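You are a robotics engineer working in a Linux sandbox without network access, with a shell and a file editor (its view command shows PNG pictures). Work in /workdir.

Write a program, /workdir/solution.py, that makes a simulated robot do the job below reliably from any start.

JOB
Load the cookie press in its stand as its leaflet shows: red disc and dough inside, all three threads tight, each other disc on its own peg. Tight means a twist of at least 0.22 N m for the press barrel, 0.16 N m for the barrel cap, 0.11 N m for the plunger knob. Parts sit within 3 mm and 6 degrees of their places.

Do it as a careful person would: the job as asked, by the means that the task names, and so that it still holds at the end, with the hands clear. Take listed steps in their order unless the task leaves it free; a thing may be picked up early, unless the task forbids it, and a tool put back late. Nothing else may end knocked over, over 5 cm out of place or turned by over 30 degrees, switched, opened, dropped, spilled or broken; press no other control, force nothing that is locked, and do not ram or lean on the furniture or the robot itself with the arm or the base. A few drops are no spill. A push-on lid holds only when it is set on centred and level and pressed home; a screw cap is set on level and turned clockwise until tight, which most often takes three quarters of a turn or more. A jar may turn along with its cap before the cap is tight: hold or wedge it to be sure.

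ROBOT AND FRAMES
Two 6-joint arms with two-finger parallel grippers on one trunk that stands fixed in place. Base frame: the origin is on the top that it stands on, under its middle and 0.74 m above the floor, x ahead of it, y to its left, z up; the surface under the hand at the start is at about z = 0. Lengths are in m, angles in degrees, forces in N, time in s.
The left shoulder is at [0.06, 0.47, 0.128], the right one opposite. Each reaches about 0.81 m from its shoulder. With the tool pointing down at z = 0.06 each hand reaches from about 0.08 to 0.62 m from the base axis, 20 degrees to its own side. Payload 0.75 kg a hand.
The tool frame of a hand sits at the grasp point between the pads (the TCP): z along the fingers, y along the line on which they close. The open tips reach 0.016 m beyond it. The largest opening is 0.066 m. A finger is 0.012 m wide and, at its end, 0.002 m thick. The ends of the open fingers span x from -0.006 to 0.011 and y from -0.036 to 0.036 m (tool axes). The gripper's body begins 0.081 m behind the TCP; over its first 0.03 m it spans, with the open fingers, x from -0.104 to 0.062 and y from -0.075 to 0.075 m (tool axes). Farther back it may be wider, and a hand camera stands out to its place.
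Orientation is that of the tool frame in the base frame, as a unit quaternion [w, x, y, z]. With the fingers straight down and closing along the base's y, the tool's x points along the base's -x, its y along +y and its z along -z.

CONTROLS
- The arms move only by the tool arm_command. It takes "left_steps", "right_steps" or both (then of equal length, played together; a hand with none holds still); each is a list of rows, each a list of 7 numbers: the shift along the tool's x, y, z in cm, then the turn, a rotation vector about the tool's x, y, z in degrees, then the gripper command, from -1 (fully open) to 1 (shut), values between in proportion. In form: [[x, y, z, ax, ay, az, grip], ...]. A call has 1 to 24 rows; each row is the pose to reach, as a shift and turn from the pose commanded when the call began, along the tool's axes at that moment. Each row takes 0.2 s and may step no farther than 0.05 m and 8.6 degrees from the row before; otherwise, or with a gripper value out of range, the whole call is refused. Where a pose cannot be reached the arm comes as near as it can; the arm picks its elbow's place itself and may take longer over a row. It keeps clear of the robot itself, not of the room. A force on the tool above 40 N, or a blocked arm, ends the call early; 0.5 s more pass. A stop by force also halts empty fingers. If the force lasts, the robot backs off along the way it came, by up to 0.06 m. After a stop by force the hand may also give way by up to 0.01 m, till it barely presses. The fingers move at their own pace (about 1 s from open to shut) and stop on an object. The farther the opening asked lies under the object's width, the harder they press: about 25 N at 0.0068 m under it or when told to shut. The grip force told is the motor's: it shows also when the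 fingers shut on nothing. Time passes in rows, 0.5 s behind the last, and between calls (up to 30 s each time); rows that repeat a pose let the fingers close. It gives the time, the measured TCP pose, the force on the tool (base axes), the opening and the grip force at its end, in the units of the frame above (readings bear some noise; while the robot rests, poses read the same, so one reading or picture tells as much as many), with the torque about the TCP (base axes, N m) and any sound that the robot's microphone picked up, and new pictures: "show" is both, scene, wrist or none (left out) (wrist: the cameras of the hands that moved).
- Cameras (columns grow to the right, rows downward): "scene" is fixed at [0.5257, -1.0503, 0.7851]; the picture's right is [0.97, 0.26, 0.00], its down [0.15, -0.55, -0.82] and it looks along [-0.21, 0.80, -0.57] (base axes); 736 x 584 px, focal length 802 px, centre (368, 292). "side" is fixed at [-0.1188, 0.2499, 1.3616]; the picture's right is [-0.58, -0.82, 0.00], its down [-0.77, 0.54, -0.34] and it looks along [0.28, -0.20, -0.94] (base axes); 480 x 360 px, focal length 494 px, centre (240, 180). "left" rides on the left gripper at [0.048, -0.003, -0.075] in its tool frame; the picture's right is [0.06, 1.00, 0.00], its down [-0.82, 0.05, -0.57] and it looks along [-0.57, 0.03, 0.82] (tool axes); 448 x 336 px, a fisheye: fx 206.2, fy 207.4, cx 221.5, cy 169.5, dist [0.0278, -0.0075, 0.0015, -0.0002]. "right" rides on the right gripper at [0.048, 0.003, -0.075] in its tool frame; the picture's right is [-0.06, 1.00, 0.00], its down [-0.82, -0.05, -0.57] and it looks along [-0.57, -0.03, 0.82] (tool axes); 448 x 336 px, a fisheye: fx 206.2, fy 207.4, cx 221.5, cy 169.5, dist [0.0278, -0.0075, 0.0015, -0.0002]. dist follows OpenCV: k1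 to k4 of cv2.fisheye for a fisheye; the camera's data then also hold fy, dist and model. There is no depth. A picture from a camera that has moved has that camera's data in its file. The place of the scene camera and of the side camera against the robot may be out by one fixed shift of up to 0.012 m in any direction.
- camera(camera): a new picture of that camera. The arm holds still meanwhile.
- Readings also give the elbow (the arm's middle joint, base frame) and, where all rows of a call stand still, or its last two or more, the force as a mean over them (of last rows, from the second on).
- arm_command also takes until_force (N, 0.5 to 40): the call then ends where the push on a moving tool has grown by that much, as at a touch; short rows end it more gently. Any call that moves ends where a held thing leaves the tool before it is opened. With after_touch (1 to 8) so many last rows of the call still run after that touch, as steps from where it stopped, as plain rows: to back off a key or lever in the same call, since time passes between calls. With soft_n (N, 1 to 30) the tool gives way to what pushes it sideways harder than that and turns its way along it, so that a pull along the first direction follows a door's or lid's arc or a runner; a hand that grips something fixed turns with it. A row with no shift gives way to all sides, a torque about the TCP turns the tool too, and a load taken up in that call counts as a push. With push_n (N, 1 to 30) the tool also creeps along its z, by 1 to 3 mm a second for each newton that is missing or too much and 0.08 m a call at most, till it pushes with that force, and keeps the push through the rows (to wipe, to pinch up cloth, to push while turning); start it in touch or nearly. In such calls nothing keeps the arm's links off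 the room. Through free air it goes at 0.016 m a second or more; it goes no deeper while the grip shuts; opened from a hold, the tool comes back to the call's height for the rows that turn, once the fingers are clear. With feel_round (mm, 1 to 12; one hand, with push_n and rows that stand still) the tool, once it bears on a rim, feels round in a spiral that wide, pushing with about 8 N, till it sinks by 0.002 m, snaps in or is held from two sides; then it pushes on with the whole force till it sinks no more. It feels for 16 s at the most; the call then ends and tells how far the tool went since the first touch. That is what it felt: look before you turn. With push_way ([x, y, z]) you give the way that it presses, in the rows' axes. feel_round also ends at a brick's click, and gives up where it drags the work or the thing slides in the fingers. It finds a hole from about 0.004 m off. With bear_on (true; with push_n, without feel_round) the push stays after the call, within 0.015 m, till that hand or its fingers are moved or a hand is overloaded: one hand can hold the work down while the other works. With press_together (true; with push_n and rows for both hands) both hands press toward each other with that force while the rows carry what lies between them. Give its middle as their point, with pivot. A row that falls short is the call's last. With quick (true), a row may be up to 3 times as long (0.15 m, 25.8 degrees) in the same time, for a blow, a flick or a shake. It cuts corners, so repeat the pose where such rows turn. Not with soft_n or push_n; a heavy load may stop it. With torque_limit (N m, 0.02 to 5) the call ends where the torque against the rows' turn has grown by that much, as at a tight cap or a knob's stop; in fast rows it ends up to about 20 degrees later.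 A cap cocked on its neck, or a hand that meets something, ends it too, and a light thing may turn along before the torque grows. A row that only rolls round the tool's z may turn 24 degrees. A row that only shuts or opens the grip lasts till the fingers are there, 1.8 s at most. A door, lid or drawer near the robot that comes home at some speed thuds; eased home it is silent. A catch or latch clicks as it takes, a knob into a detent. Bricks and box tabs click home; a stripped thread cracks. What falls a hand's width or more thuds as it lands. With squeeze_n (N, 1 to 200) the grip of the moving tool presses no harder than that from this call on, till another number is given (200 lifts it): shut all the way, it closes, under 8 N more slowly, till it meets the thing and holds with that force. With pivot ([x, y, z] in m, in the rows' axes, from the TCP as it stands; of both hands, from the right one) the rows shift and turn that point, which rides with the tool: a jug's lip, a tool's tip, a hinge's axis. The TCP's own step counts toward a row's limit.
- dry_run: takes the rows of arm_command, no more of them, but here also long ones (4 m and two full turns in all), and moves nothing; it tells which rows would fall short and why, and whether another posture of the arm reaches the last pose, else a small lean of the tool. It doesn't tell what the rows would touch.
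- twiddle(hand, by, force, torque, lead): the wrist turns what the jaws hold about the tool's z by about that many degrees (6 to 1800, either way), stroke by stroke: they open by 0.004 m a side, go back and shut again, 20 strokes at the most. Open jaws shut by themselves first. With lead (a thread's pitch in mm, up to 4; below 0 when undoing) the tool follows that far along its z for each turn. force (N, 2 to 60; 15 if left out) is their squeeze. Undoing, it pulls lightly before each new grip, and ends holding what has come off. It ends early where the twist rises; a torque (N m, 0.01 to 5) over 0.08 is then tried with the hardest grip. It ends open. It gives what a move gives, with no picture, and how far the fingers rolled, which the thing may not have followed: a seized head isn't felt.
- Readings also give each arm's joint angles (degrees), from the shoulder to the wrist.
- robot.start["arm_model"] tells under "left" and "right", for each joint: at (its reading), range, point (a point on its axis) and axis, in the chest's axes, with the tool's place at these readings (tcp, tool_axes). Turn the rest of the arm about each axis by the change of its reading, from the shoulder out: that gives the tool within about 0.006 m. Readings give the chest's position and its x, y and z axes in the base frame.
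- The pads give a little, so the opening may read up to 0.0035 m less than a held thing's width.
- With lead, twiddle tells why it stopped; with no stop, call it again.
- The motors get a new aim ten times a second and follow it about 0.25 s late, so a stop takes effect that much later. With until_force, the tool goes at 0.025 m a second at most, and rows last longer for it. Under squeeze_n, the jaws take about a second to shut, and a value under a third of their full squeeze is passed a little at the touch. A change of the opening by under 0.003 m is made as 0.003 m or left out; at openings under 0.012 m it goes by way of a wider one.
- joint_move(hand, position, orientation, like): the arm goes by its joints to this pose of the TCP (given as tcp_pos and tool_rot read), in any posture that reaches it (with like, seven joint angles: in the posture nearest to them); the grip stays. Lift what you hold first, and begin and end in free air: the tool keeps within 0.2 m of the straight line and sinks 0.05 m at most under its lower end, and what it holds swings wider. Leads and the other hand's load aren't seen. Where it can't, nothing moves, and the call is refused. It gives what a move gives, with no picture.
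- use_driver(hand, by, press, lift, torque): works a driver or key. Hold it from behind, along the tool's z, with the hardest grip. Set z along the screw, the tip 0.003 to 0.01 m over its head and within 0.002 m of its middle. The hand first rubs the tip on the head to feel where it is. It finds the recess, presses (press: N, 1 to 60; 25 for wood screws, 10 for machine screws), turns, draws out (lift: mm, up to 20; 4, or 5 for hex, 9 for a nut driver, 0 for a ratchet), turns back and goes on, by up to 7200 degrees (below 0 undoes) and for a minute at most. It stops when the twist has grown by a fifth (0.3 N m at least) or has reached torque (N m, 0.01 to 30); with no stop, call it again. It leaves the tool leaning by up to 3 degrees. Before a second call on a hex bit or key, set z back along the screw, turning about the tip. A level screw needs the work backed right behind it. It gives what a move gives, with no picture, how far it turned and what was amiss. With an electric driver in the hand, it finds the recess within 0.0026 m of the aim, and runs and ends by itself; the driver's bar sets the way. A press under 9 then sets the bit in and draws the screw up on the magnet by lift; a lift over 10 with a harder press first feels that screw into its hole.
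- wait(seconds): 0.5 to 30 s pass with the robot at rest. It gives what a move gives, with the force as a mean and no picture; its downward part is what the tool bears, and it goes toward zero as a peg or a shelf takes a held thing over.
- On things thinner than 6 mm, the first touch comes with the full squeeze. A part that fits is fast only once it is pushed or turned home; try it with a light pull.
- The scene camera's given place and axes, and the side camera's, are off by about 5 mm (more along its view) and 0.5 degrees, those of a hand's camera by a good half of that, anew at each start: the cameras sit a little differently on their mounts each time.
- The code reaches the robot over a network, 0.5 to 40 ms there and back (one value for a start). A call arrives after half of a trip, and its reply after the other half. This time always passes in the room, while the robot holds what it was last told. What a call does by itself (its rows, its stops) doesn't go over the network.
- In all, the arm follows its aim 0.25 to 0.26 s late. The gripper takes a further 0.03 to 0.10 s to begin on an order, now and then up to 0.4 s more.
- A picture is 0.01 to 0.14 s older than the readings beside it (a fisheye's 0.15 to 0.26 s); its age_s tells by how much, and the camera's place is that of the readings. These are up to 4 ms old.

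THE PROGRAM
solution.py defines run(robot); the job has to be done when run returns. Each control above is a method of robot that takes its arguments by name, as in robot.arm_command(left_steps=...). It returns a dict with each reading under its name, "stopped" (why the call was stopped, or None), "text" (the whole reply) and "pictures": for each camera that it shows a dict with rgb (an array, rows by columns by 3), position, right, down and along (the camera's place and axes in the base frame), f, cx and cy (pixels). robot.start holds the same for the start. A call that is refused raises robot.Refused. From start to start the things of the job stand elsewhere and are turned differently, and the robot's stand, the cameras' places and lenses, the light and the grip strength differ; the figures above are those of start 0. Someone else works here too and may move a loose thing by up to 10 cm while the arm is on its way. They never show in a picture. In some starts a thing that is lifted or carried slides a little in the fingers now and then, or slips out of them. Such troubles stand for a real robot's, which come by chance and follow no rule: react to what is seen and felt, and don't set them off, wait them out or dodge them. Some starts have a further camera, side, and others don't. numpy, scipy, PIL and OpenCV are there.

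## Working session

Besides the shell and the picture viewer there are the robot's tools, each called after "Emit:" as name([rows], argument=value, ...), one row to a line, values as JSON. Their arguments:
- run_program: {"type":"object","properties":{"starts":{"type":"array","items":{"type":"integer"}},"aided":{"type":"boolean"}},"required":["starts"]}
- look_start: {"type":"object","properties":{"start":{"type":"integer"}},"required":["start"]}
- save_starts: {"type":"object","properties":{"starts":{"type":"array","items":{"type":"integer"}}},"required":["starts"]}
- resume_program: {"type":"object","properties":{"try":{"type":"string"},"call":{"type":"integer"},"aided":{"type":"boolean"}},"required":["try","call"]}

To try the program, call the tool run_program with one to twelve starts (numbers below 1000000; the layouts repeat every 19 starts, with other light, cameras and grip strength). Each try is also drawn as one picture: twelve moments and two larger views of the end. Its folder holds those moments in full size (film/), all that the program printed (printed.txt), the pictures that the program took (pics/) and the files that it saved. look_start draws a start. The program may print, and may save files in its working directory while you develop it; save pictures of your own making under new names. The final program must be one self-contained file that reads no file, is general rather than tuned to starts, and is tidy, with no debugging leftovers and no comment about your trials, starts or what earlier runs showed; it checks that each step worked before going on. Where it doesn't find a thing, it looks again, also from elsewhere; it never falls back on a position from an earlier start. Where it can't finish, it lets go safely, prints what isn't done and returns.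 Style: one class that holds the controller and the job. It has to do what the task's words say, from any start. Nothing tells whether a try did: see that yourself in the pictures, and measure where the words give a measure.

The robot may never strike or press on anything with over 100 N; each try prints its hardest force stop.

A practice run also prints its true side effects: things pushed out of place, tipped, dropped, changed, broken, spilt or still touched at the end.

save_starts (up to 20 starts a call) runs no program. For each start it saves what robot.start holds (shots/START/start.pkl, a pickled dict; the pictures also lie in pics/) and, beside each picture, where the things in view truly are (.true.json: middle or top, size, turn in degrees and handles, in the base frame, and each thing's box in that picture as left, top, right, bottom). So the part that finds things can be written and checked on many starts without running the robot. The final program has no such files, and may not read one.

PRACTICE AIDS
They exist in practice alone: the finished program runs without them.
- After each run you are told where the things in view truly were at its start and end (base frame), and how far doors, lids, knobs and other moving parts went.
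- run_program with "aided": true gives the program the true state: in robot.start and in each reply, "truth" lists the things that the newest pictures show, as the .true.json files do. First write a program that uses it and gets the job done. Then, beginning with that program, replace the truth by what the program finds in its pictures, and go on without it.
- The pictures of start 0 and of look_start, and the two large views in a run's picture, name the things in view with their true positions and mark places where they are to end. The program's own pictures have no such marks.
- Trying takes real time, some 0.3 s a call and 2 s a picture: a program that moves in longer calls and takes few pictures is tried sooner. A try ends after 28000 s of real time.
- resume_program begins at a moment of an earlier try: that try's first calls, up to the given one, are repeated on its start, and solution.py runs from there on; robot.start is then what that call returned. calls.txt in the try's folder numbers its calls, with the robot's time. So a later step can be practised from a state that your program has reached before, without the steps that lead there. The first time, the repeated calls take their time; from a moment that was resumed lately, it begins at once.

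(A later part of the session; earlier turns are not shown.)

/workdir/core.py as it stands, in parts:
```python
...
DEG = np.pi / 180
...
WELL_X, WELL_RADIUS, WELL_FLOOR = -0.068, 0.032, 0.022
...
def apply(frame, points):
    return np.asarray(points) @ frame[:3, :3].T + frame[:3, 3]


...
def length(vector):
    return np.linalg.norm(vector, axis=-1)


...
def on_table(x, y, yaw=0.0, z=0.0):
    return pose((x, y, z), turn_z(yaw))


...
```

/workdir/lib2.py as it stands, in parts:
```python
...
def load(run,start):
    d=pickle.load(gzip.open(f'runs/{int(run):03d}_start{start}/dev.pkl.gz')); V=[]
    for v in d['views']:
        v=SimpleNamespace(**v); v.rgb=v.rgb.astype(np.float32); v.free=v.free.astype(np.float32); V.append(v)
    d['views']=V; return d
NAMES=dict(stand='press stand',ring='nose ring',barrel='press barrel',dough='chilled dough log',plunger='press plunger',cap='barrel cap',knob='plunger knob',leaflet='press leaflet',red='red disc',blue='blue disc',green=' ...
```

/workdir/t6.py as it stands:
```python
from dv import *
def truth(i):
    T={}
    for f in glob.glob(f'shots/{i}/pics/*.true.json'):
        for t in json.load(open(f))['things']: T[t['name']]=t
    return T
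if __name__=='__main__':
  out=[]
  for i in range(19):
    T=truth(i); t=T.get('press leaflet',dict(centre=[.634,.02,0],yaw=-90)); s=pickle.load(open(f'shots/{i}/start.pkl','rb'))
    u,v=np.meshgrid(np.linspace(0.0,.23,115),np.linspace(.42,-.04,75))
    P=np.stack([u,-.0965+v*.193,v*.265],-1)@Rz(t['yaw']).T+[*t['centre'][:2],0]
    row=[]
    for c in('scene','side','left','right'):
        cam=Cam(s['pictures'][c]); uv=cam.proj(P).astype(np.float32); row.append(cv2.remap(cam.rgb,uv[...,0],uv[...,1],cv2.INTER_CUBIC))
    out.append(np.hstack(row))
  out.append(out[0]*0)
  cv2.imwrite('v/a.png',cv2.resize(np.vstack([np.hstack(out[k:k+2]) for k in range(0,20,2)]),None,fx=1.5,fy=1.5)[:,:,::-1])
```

View /workdir/v/a.png

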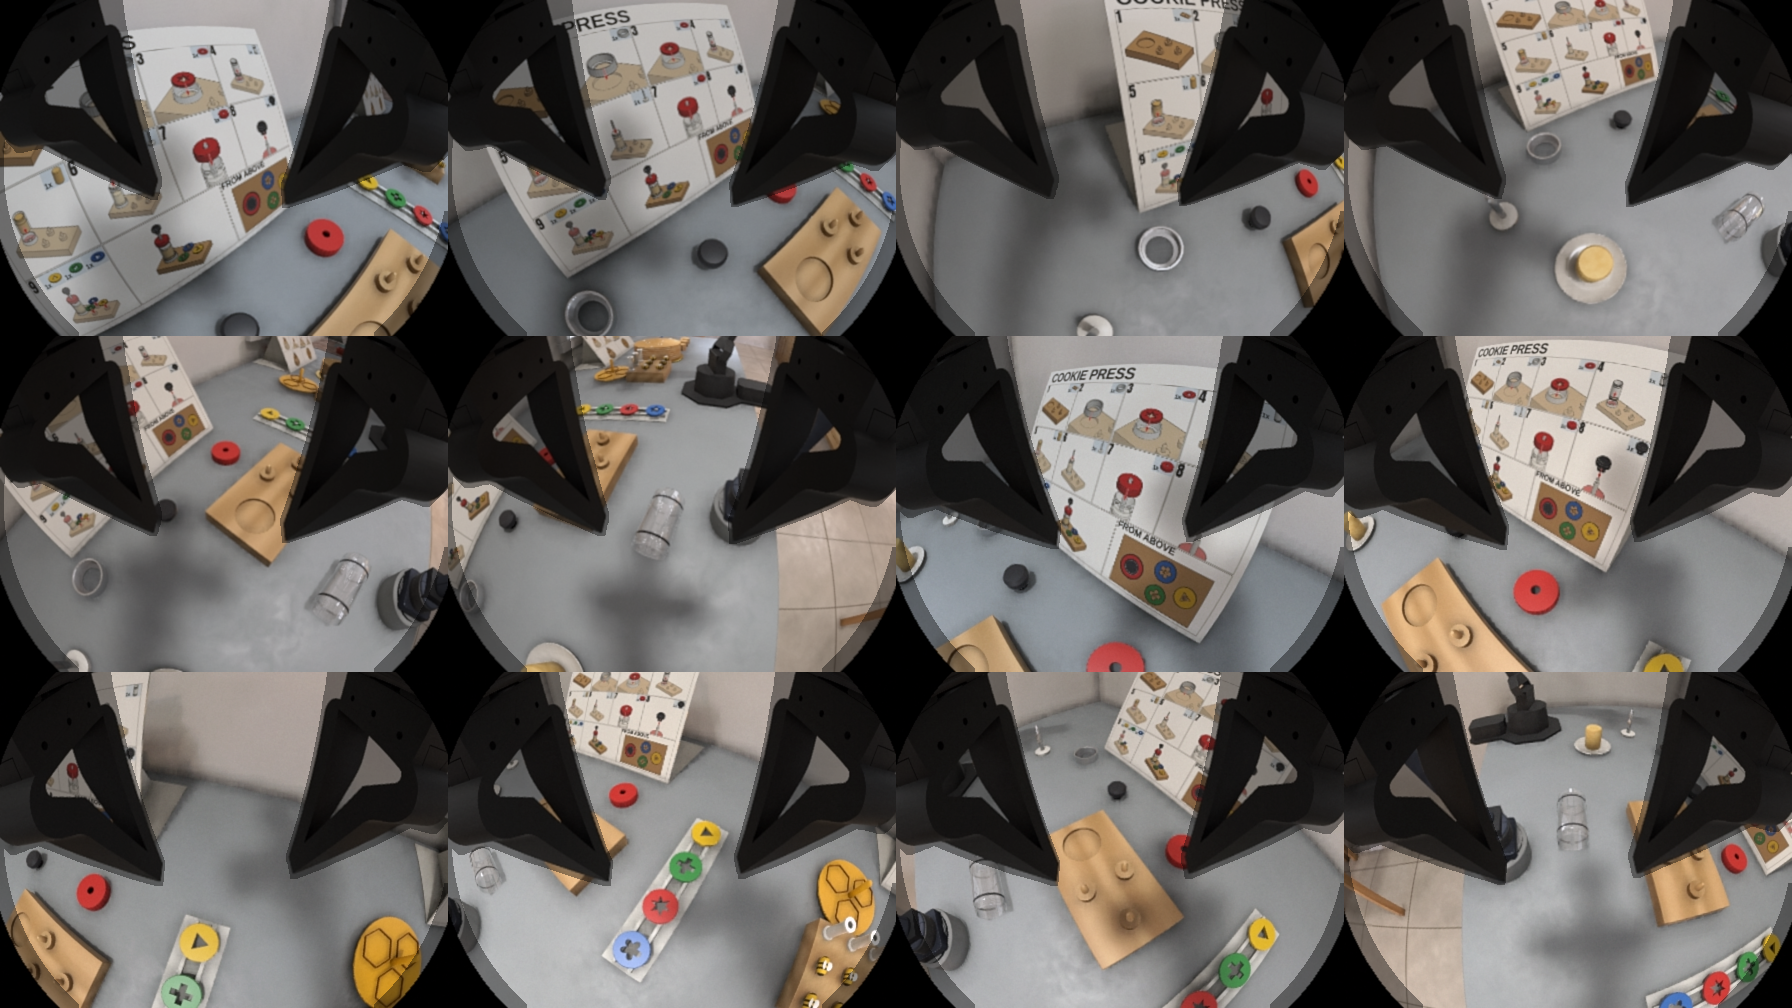

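```bash
cd /workdir && grep -n "ease(" -r runs/*/solution.py 2>/dev/null | grep -v "def ease" | tail -5 | cut -c1-260; ls runs/046_start0 runs/042_start1; grep -h "shut" runs/0[23]*/printed.txt | grep gap | awk '{for(i=1;i<=NF;i++) if($i=="gap") print $(i+1)}' | sort -n | uniq -c | tr '\n' ';'; grep -h "^   \[" runs/*/printed.txt | sed 's/^ *\[[^]]*\] *//' | sed 's/[0-9.-]\+/N/g' | sort | uniq -c | sort -rn | head -30 | cut -c1-260
```

```text
runs/044_start0/solution.py:959:    g=over(c,arm,np.array(P,float),yaw); c.travel(arm,c.solve(arm,shifted(g,.03*UP))); c.settle(arm,shifted(g,.006*UP),.002); c.glide(arm,shifted(g,-.003*UP),step=.004,free=False); c.say(arm,'down'); release(c,arm)
runs/045_start0/solution.py:953:def release(c,arm,up=.05,gap=OPENING):
runs/045_start0/solution.py:959:    g=over(c,arm,np.array(P,float),yaw); c.travel(arm,c.solve(arm,shifted(g,.03*UP))); c.settle(arm,shifted(g,.006*UP),.002); c.glide(arm,shifted(g,-.003*UP),step=.004,free=False); c.say(arm,'down'); release(c,arm)
runs/046_start0/solution.py:953:def release(c,arm,up=.05,gap=OPENING):
runs/046_start0/solution.py:959:    g=over(c,arm,np.array(P,float),yaw); c.travel(arm,c.solve(arm,shifted(g,.03*UP))); c.settle(arm,shifted(g,.006*UP),.002); c.glide(arm,shifted(g,-.003*UP),step=.004,free=False); c.say(arm,'down'); release(c,arm)
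runs/042_start1:
calls.txt
ck_cal.pkl
dev.pkl.gz
film
film.png
pics
printed.txt
solution.py

runs/046_start0:
calls.txt
dev.pkl.gz
film
film.png
pics
printed.txt
solution.py
      1 10.9;      1 11.1;      3 38.2;      3 38.4;      4 38.5;      1 51.0;      1 51.2;      2 51.4;      1 51.6;      5 51.7;      1 59.8;      2 60.1;      1 60.6;      8 stopped in row N (right hand): the torque grew by the amount asked; the commanded pose is now the measured one
      6 hardest press of base, trunk or arm so far: N N | stops so far: N
      5 the right tool went since the first touch: [N, N, N]
      4 the left upper arm leant on something, up to N N | hardest press of base, trunk or arm so far: N N | stops so far: N
      3 stopped in row N (left hand): the held thing left the tool; the commanded pose is now the measured one
      2 the left upper arm leant on something, up to N N | hardest press of base, trunk or arm so far: N N | stops so far: N | stopped (left hand): the arm was blocked (upper arm on something outside); the commanded pose is now the measured one
```

```bash
cd /workdir && cat > t21.py <<'E'
from lib2 import *
d=load(42,1); print({k:v for k,v in vars(d['arms'][0]).items()})
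print(d['views'][-1].truth.keys())
for n in('white saucer','ribbed drainer','red disc','plunger knob'): print(d['views'][-1].truth[n])
from t6 import truth
for i in range(19):
    T=truth(i); t=T['press stand']; w=apply(on_table(*t['centre'][:2],t['yaw']*DEG),(WELL_X,0,0))
    print(i,(w[:2]*100).round(),[round(length(w[:2]-s),3) for s in((.06,.47),(.06,-.47))],[ (k,np.round(v['centre'][:2],2).tolist()) for k,v in T.items() if k not in NAMES.values() and -.1<v['centre'][0]<.75 and -.56<v['centre'][1]<.6])
E
python3 t21.py
```

```text
{'name': 'left', 'side': np.float64(1.0), 'sign': array([-1.,  1.,  1., -1.,  1., -1.]), 'shoulder': array([0.06, 0.47, 0.13]), 'upper': np.float64(0.3058775245094023), 'crank': np.float64(0.19564647627553444), 'fore': np.float64(0.3000504957502987), 'hand': np.float64(0.19973209556803834), 'limits': array([[-3.05,  3.05],
       [-1.82,  1.22],
       [ 0.03,  3.11],
       [-3.05,  3.05],
       [-1.83,  2.2 ],
       [-3.05,  3.05]]), 'offsets': array([-0.01,  0.01,  0.  ,  0.  , -0.04, -0.06]), 'mount': array([ 0.,  0., -0., -0.,  0.,  0.]), 'calibrated': True, 'lag': array([[ 0.  ,  0.02,  0.01,  0.  ,  0.01,  0.01],
       [-0.  , -0.01, -0.01, -0.  ,  0.  , -0.01]]), 'read': array([-0.25, -0.43,  1.86, -0.  ,  1.75,  0.05]), 'aim': array([-0.25, -0.44,  1.86, -0.  ,  1.75,  0.05]), 'gap': 0.0659, 'grip': -1.0, 'held': None, 'grasp': None}
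dict_keys(['press stand', 'nose ring', 'blue disc', 'red disc', 'green disc', 'yellow disc', 'chilled dough log', 'press plunger', 'press barrel', 'barrel cap', 'plunger knob', 'press leaflet', 'ribbed drainer', 'white saucer', 'sugar bee', 'cake pillar'])
{'name': 'white saucer', 'centre': [0.228, 0.275, 0.007], 'size': [0.1, 0.1, 0.013], 'yaw': -99.0, 'tilt': 0, 'foot_top_z': [0.0, 0.013]}
{'name': 'ribbed drainer', 'centre': [0.343, -0.304, 0.007], 'size': [0.068, 0.29, 0.013], 'yaw': -97.0, 'tilt': 0, 'foot_top_z': [0.0, 0.013]}
{'name': 'red disc', 'centre': [0.306, -0.299, 0.016], 'size': [0.052, 0.052, 0.006], 'yaw': -97.0, 'tilt': 0, 'foot_top_z': [0.013, 0.019]}
{'name': 'plunger knob', 'centre': [0.489, -0.16, 0.016], 'size': [0.04, 0.04, 0.031], 'yaw': -69.0, 'tilt': 0, 'foot_top_z': [0.0, 0.031]}
0 [27. -8.] [np.float64(0.59), np.float64(0.441)] []
1 [35. -5.] [np.float64(0.592), np.float64(0.515)] []
2 [31.  7.] [np.float64(0.473), np.float64(0.597)] [('cake pillar', [0.36, -0.53]), ('sugar bee', [0.3, -0.53])]
3 [31.  5.] [np.float64(0.488), np.float64(0.573)] [('cake pillar', [0.36, -0.53]), ('sugar bee', [0.3, -0.53])]
4 [31. 10.] [np.float64(0.448), np.float64(0.621)] []
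5 [30.  1.] [np.float64(0.516), np.float64(0.542)] [('sugar bee', [0.3, -0.53]), ('cake pillar', [0.36, -0.53])]
6 [26. -8.] [np.float64(0.581), np.float64(0.439)] []
7 [44.  3.] [np.float64(0.581), np.float64(0.629)] [('sugar bee', [0.3, -0.53]), ('cake pillar', [0.36, -0.53])]
8 [ 46. -11.] [np.float64(0.706), np.float64(0.537)] [('cake pillar', [0.36, -0.53]), ('sugar bee', [0.3, -0.53])]
9 [31. -2.] [np.float64(0.548), np.float64(0.521)] []
10 [17. -1.] [np.float64(0.491), np.float64(0.475)] []
11 [29.  4.] [np.float64(0.485), np.float64(0.563)] []
12 [ 31. -11.] [np.float64(0.631), np.float64(0.442)] [('cake pillar', [0.36, -0.53]), ('sugar bee', [0.3, -0.53])]
13 [17. -6.] [np.float64(0.539), np.float64(0.429)] [('cake pillar', [0.36, -0.53]), ('sugar bee', [0.3, -0.53])]
14 [16. -0.] [np.float64(0.485), np.float64(0.478)] [('cake pillar', [0.36, -0.53]), ('sugar bee', [0.3, -0.53])]
15 [21. -0.] [np.float64(0.494), np.float64(0.49)] []
16 [ 15. -11.] [np.float64(0.586), np.float64(0.372)] [('cake pillar', [0.31, -0.53]), ('sugar bee', [0.26, -0.53])]
17 [31.  5.] [np.float64(0.49), np.float64(0.575)] [('cake pillar', [0.36, -0.53]), ('sugar bee', [0.3, -0.53])]
18 [26. 10.] [np.float64(0.42), np.float64(0.607)] [('cake pillar', [0.31, -0.48]), ('sugar bee', [0.26, -0.48])]
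```

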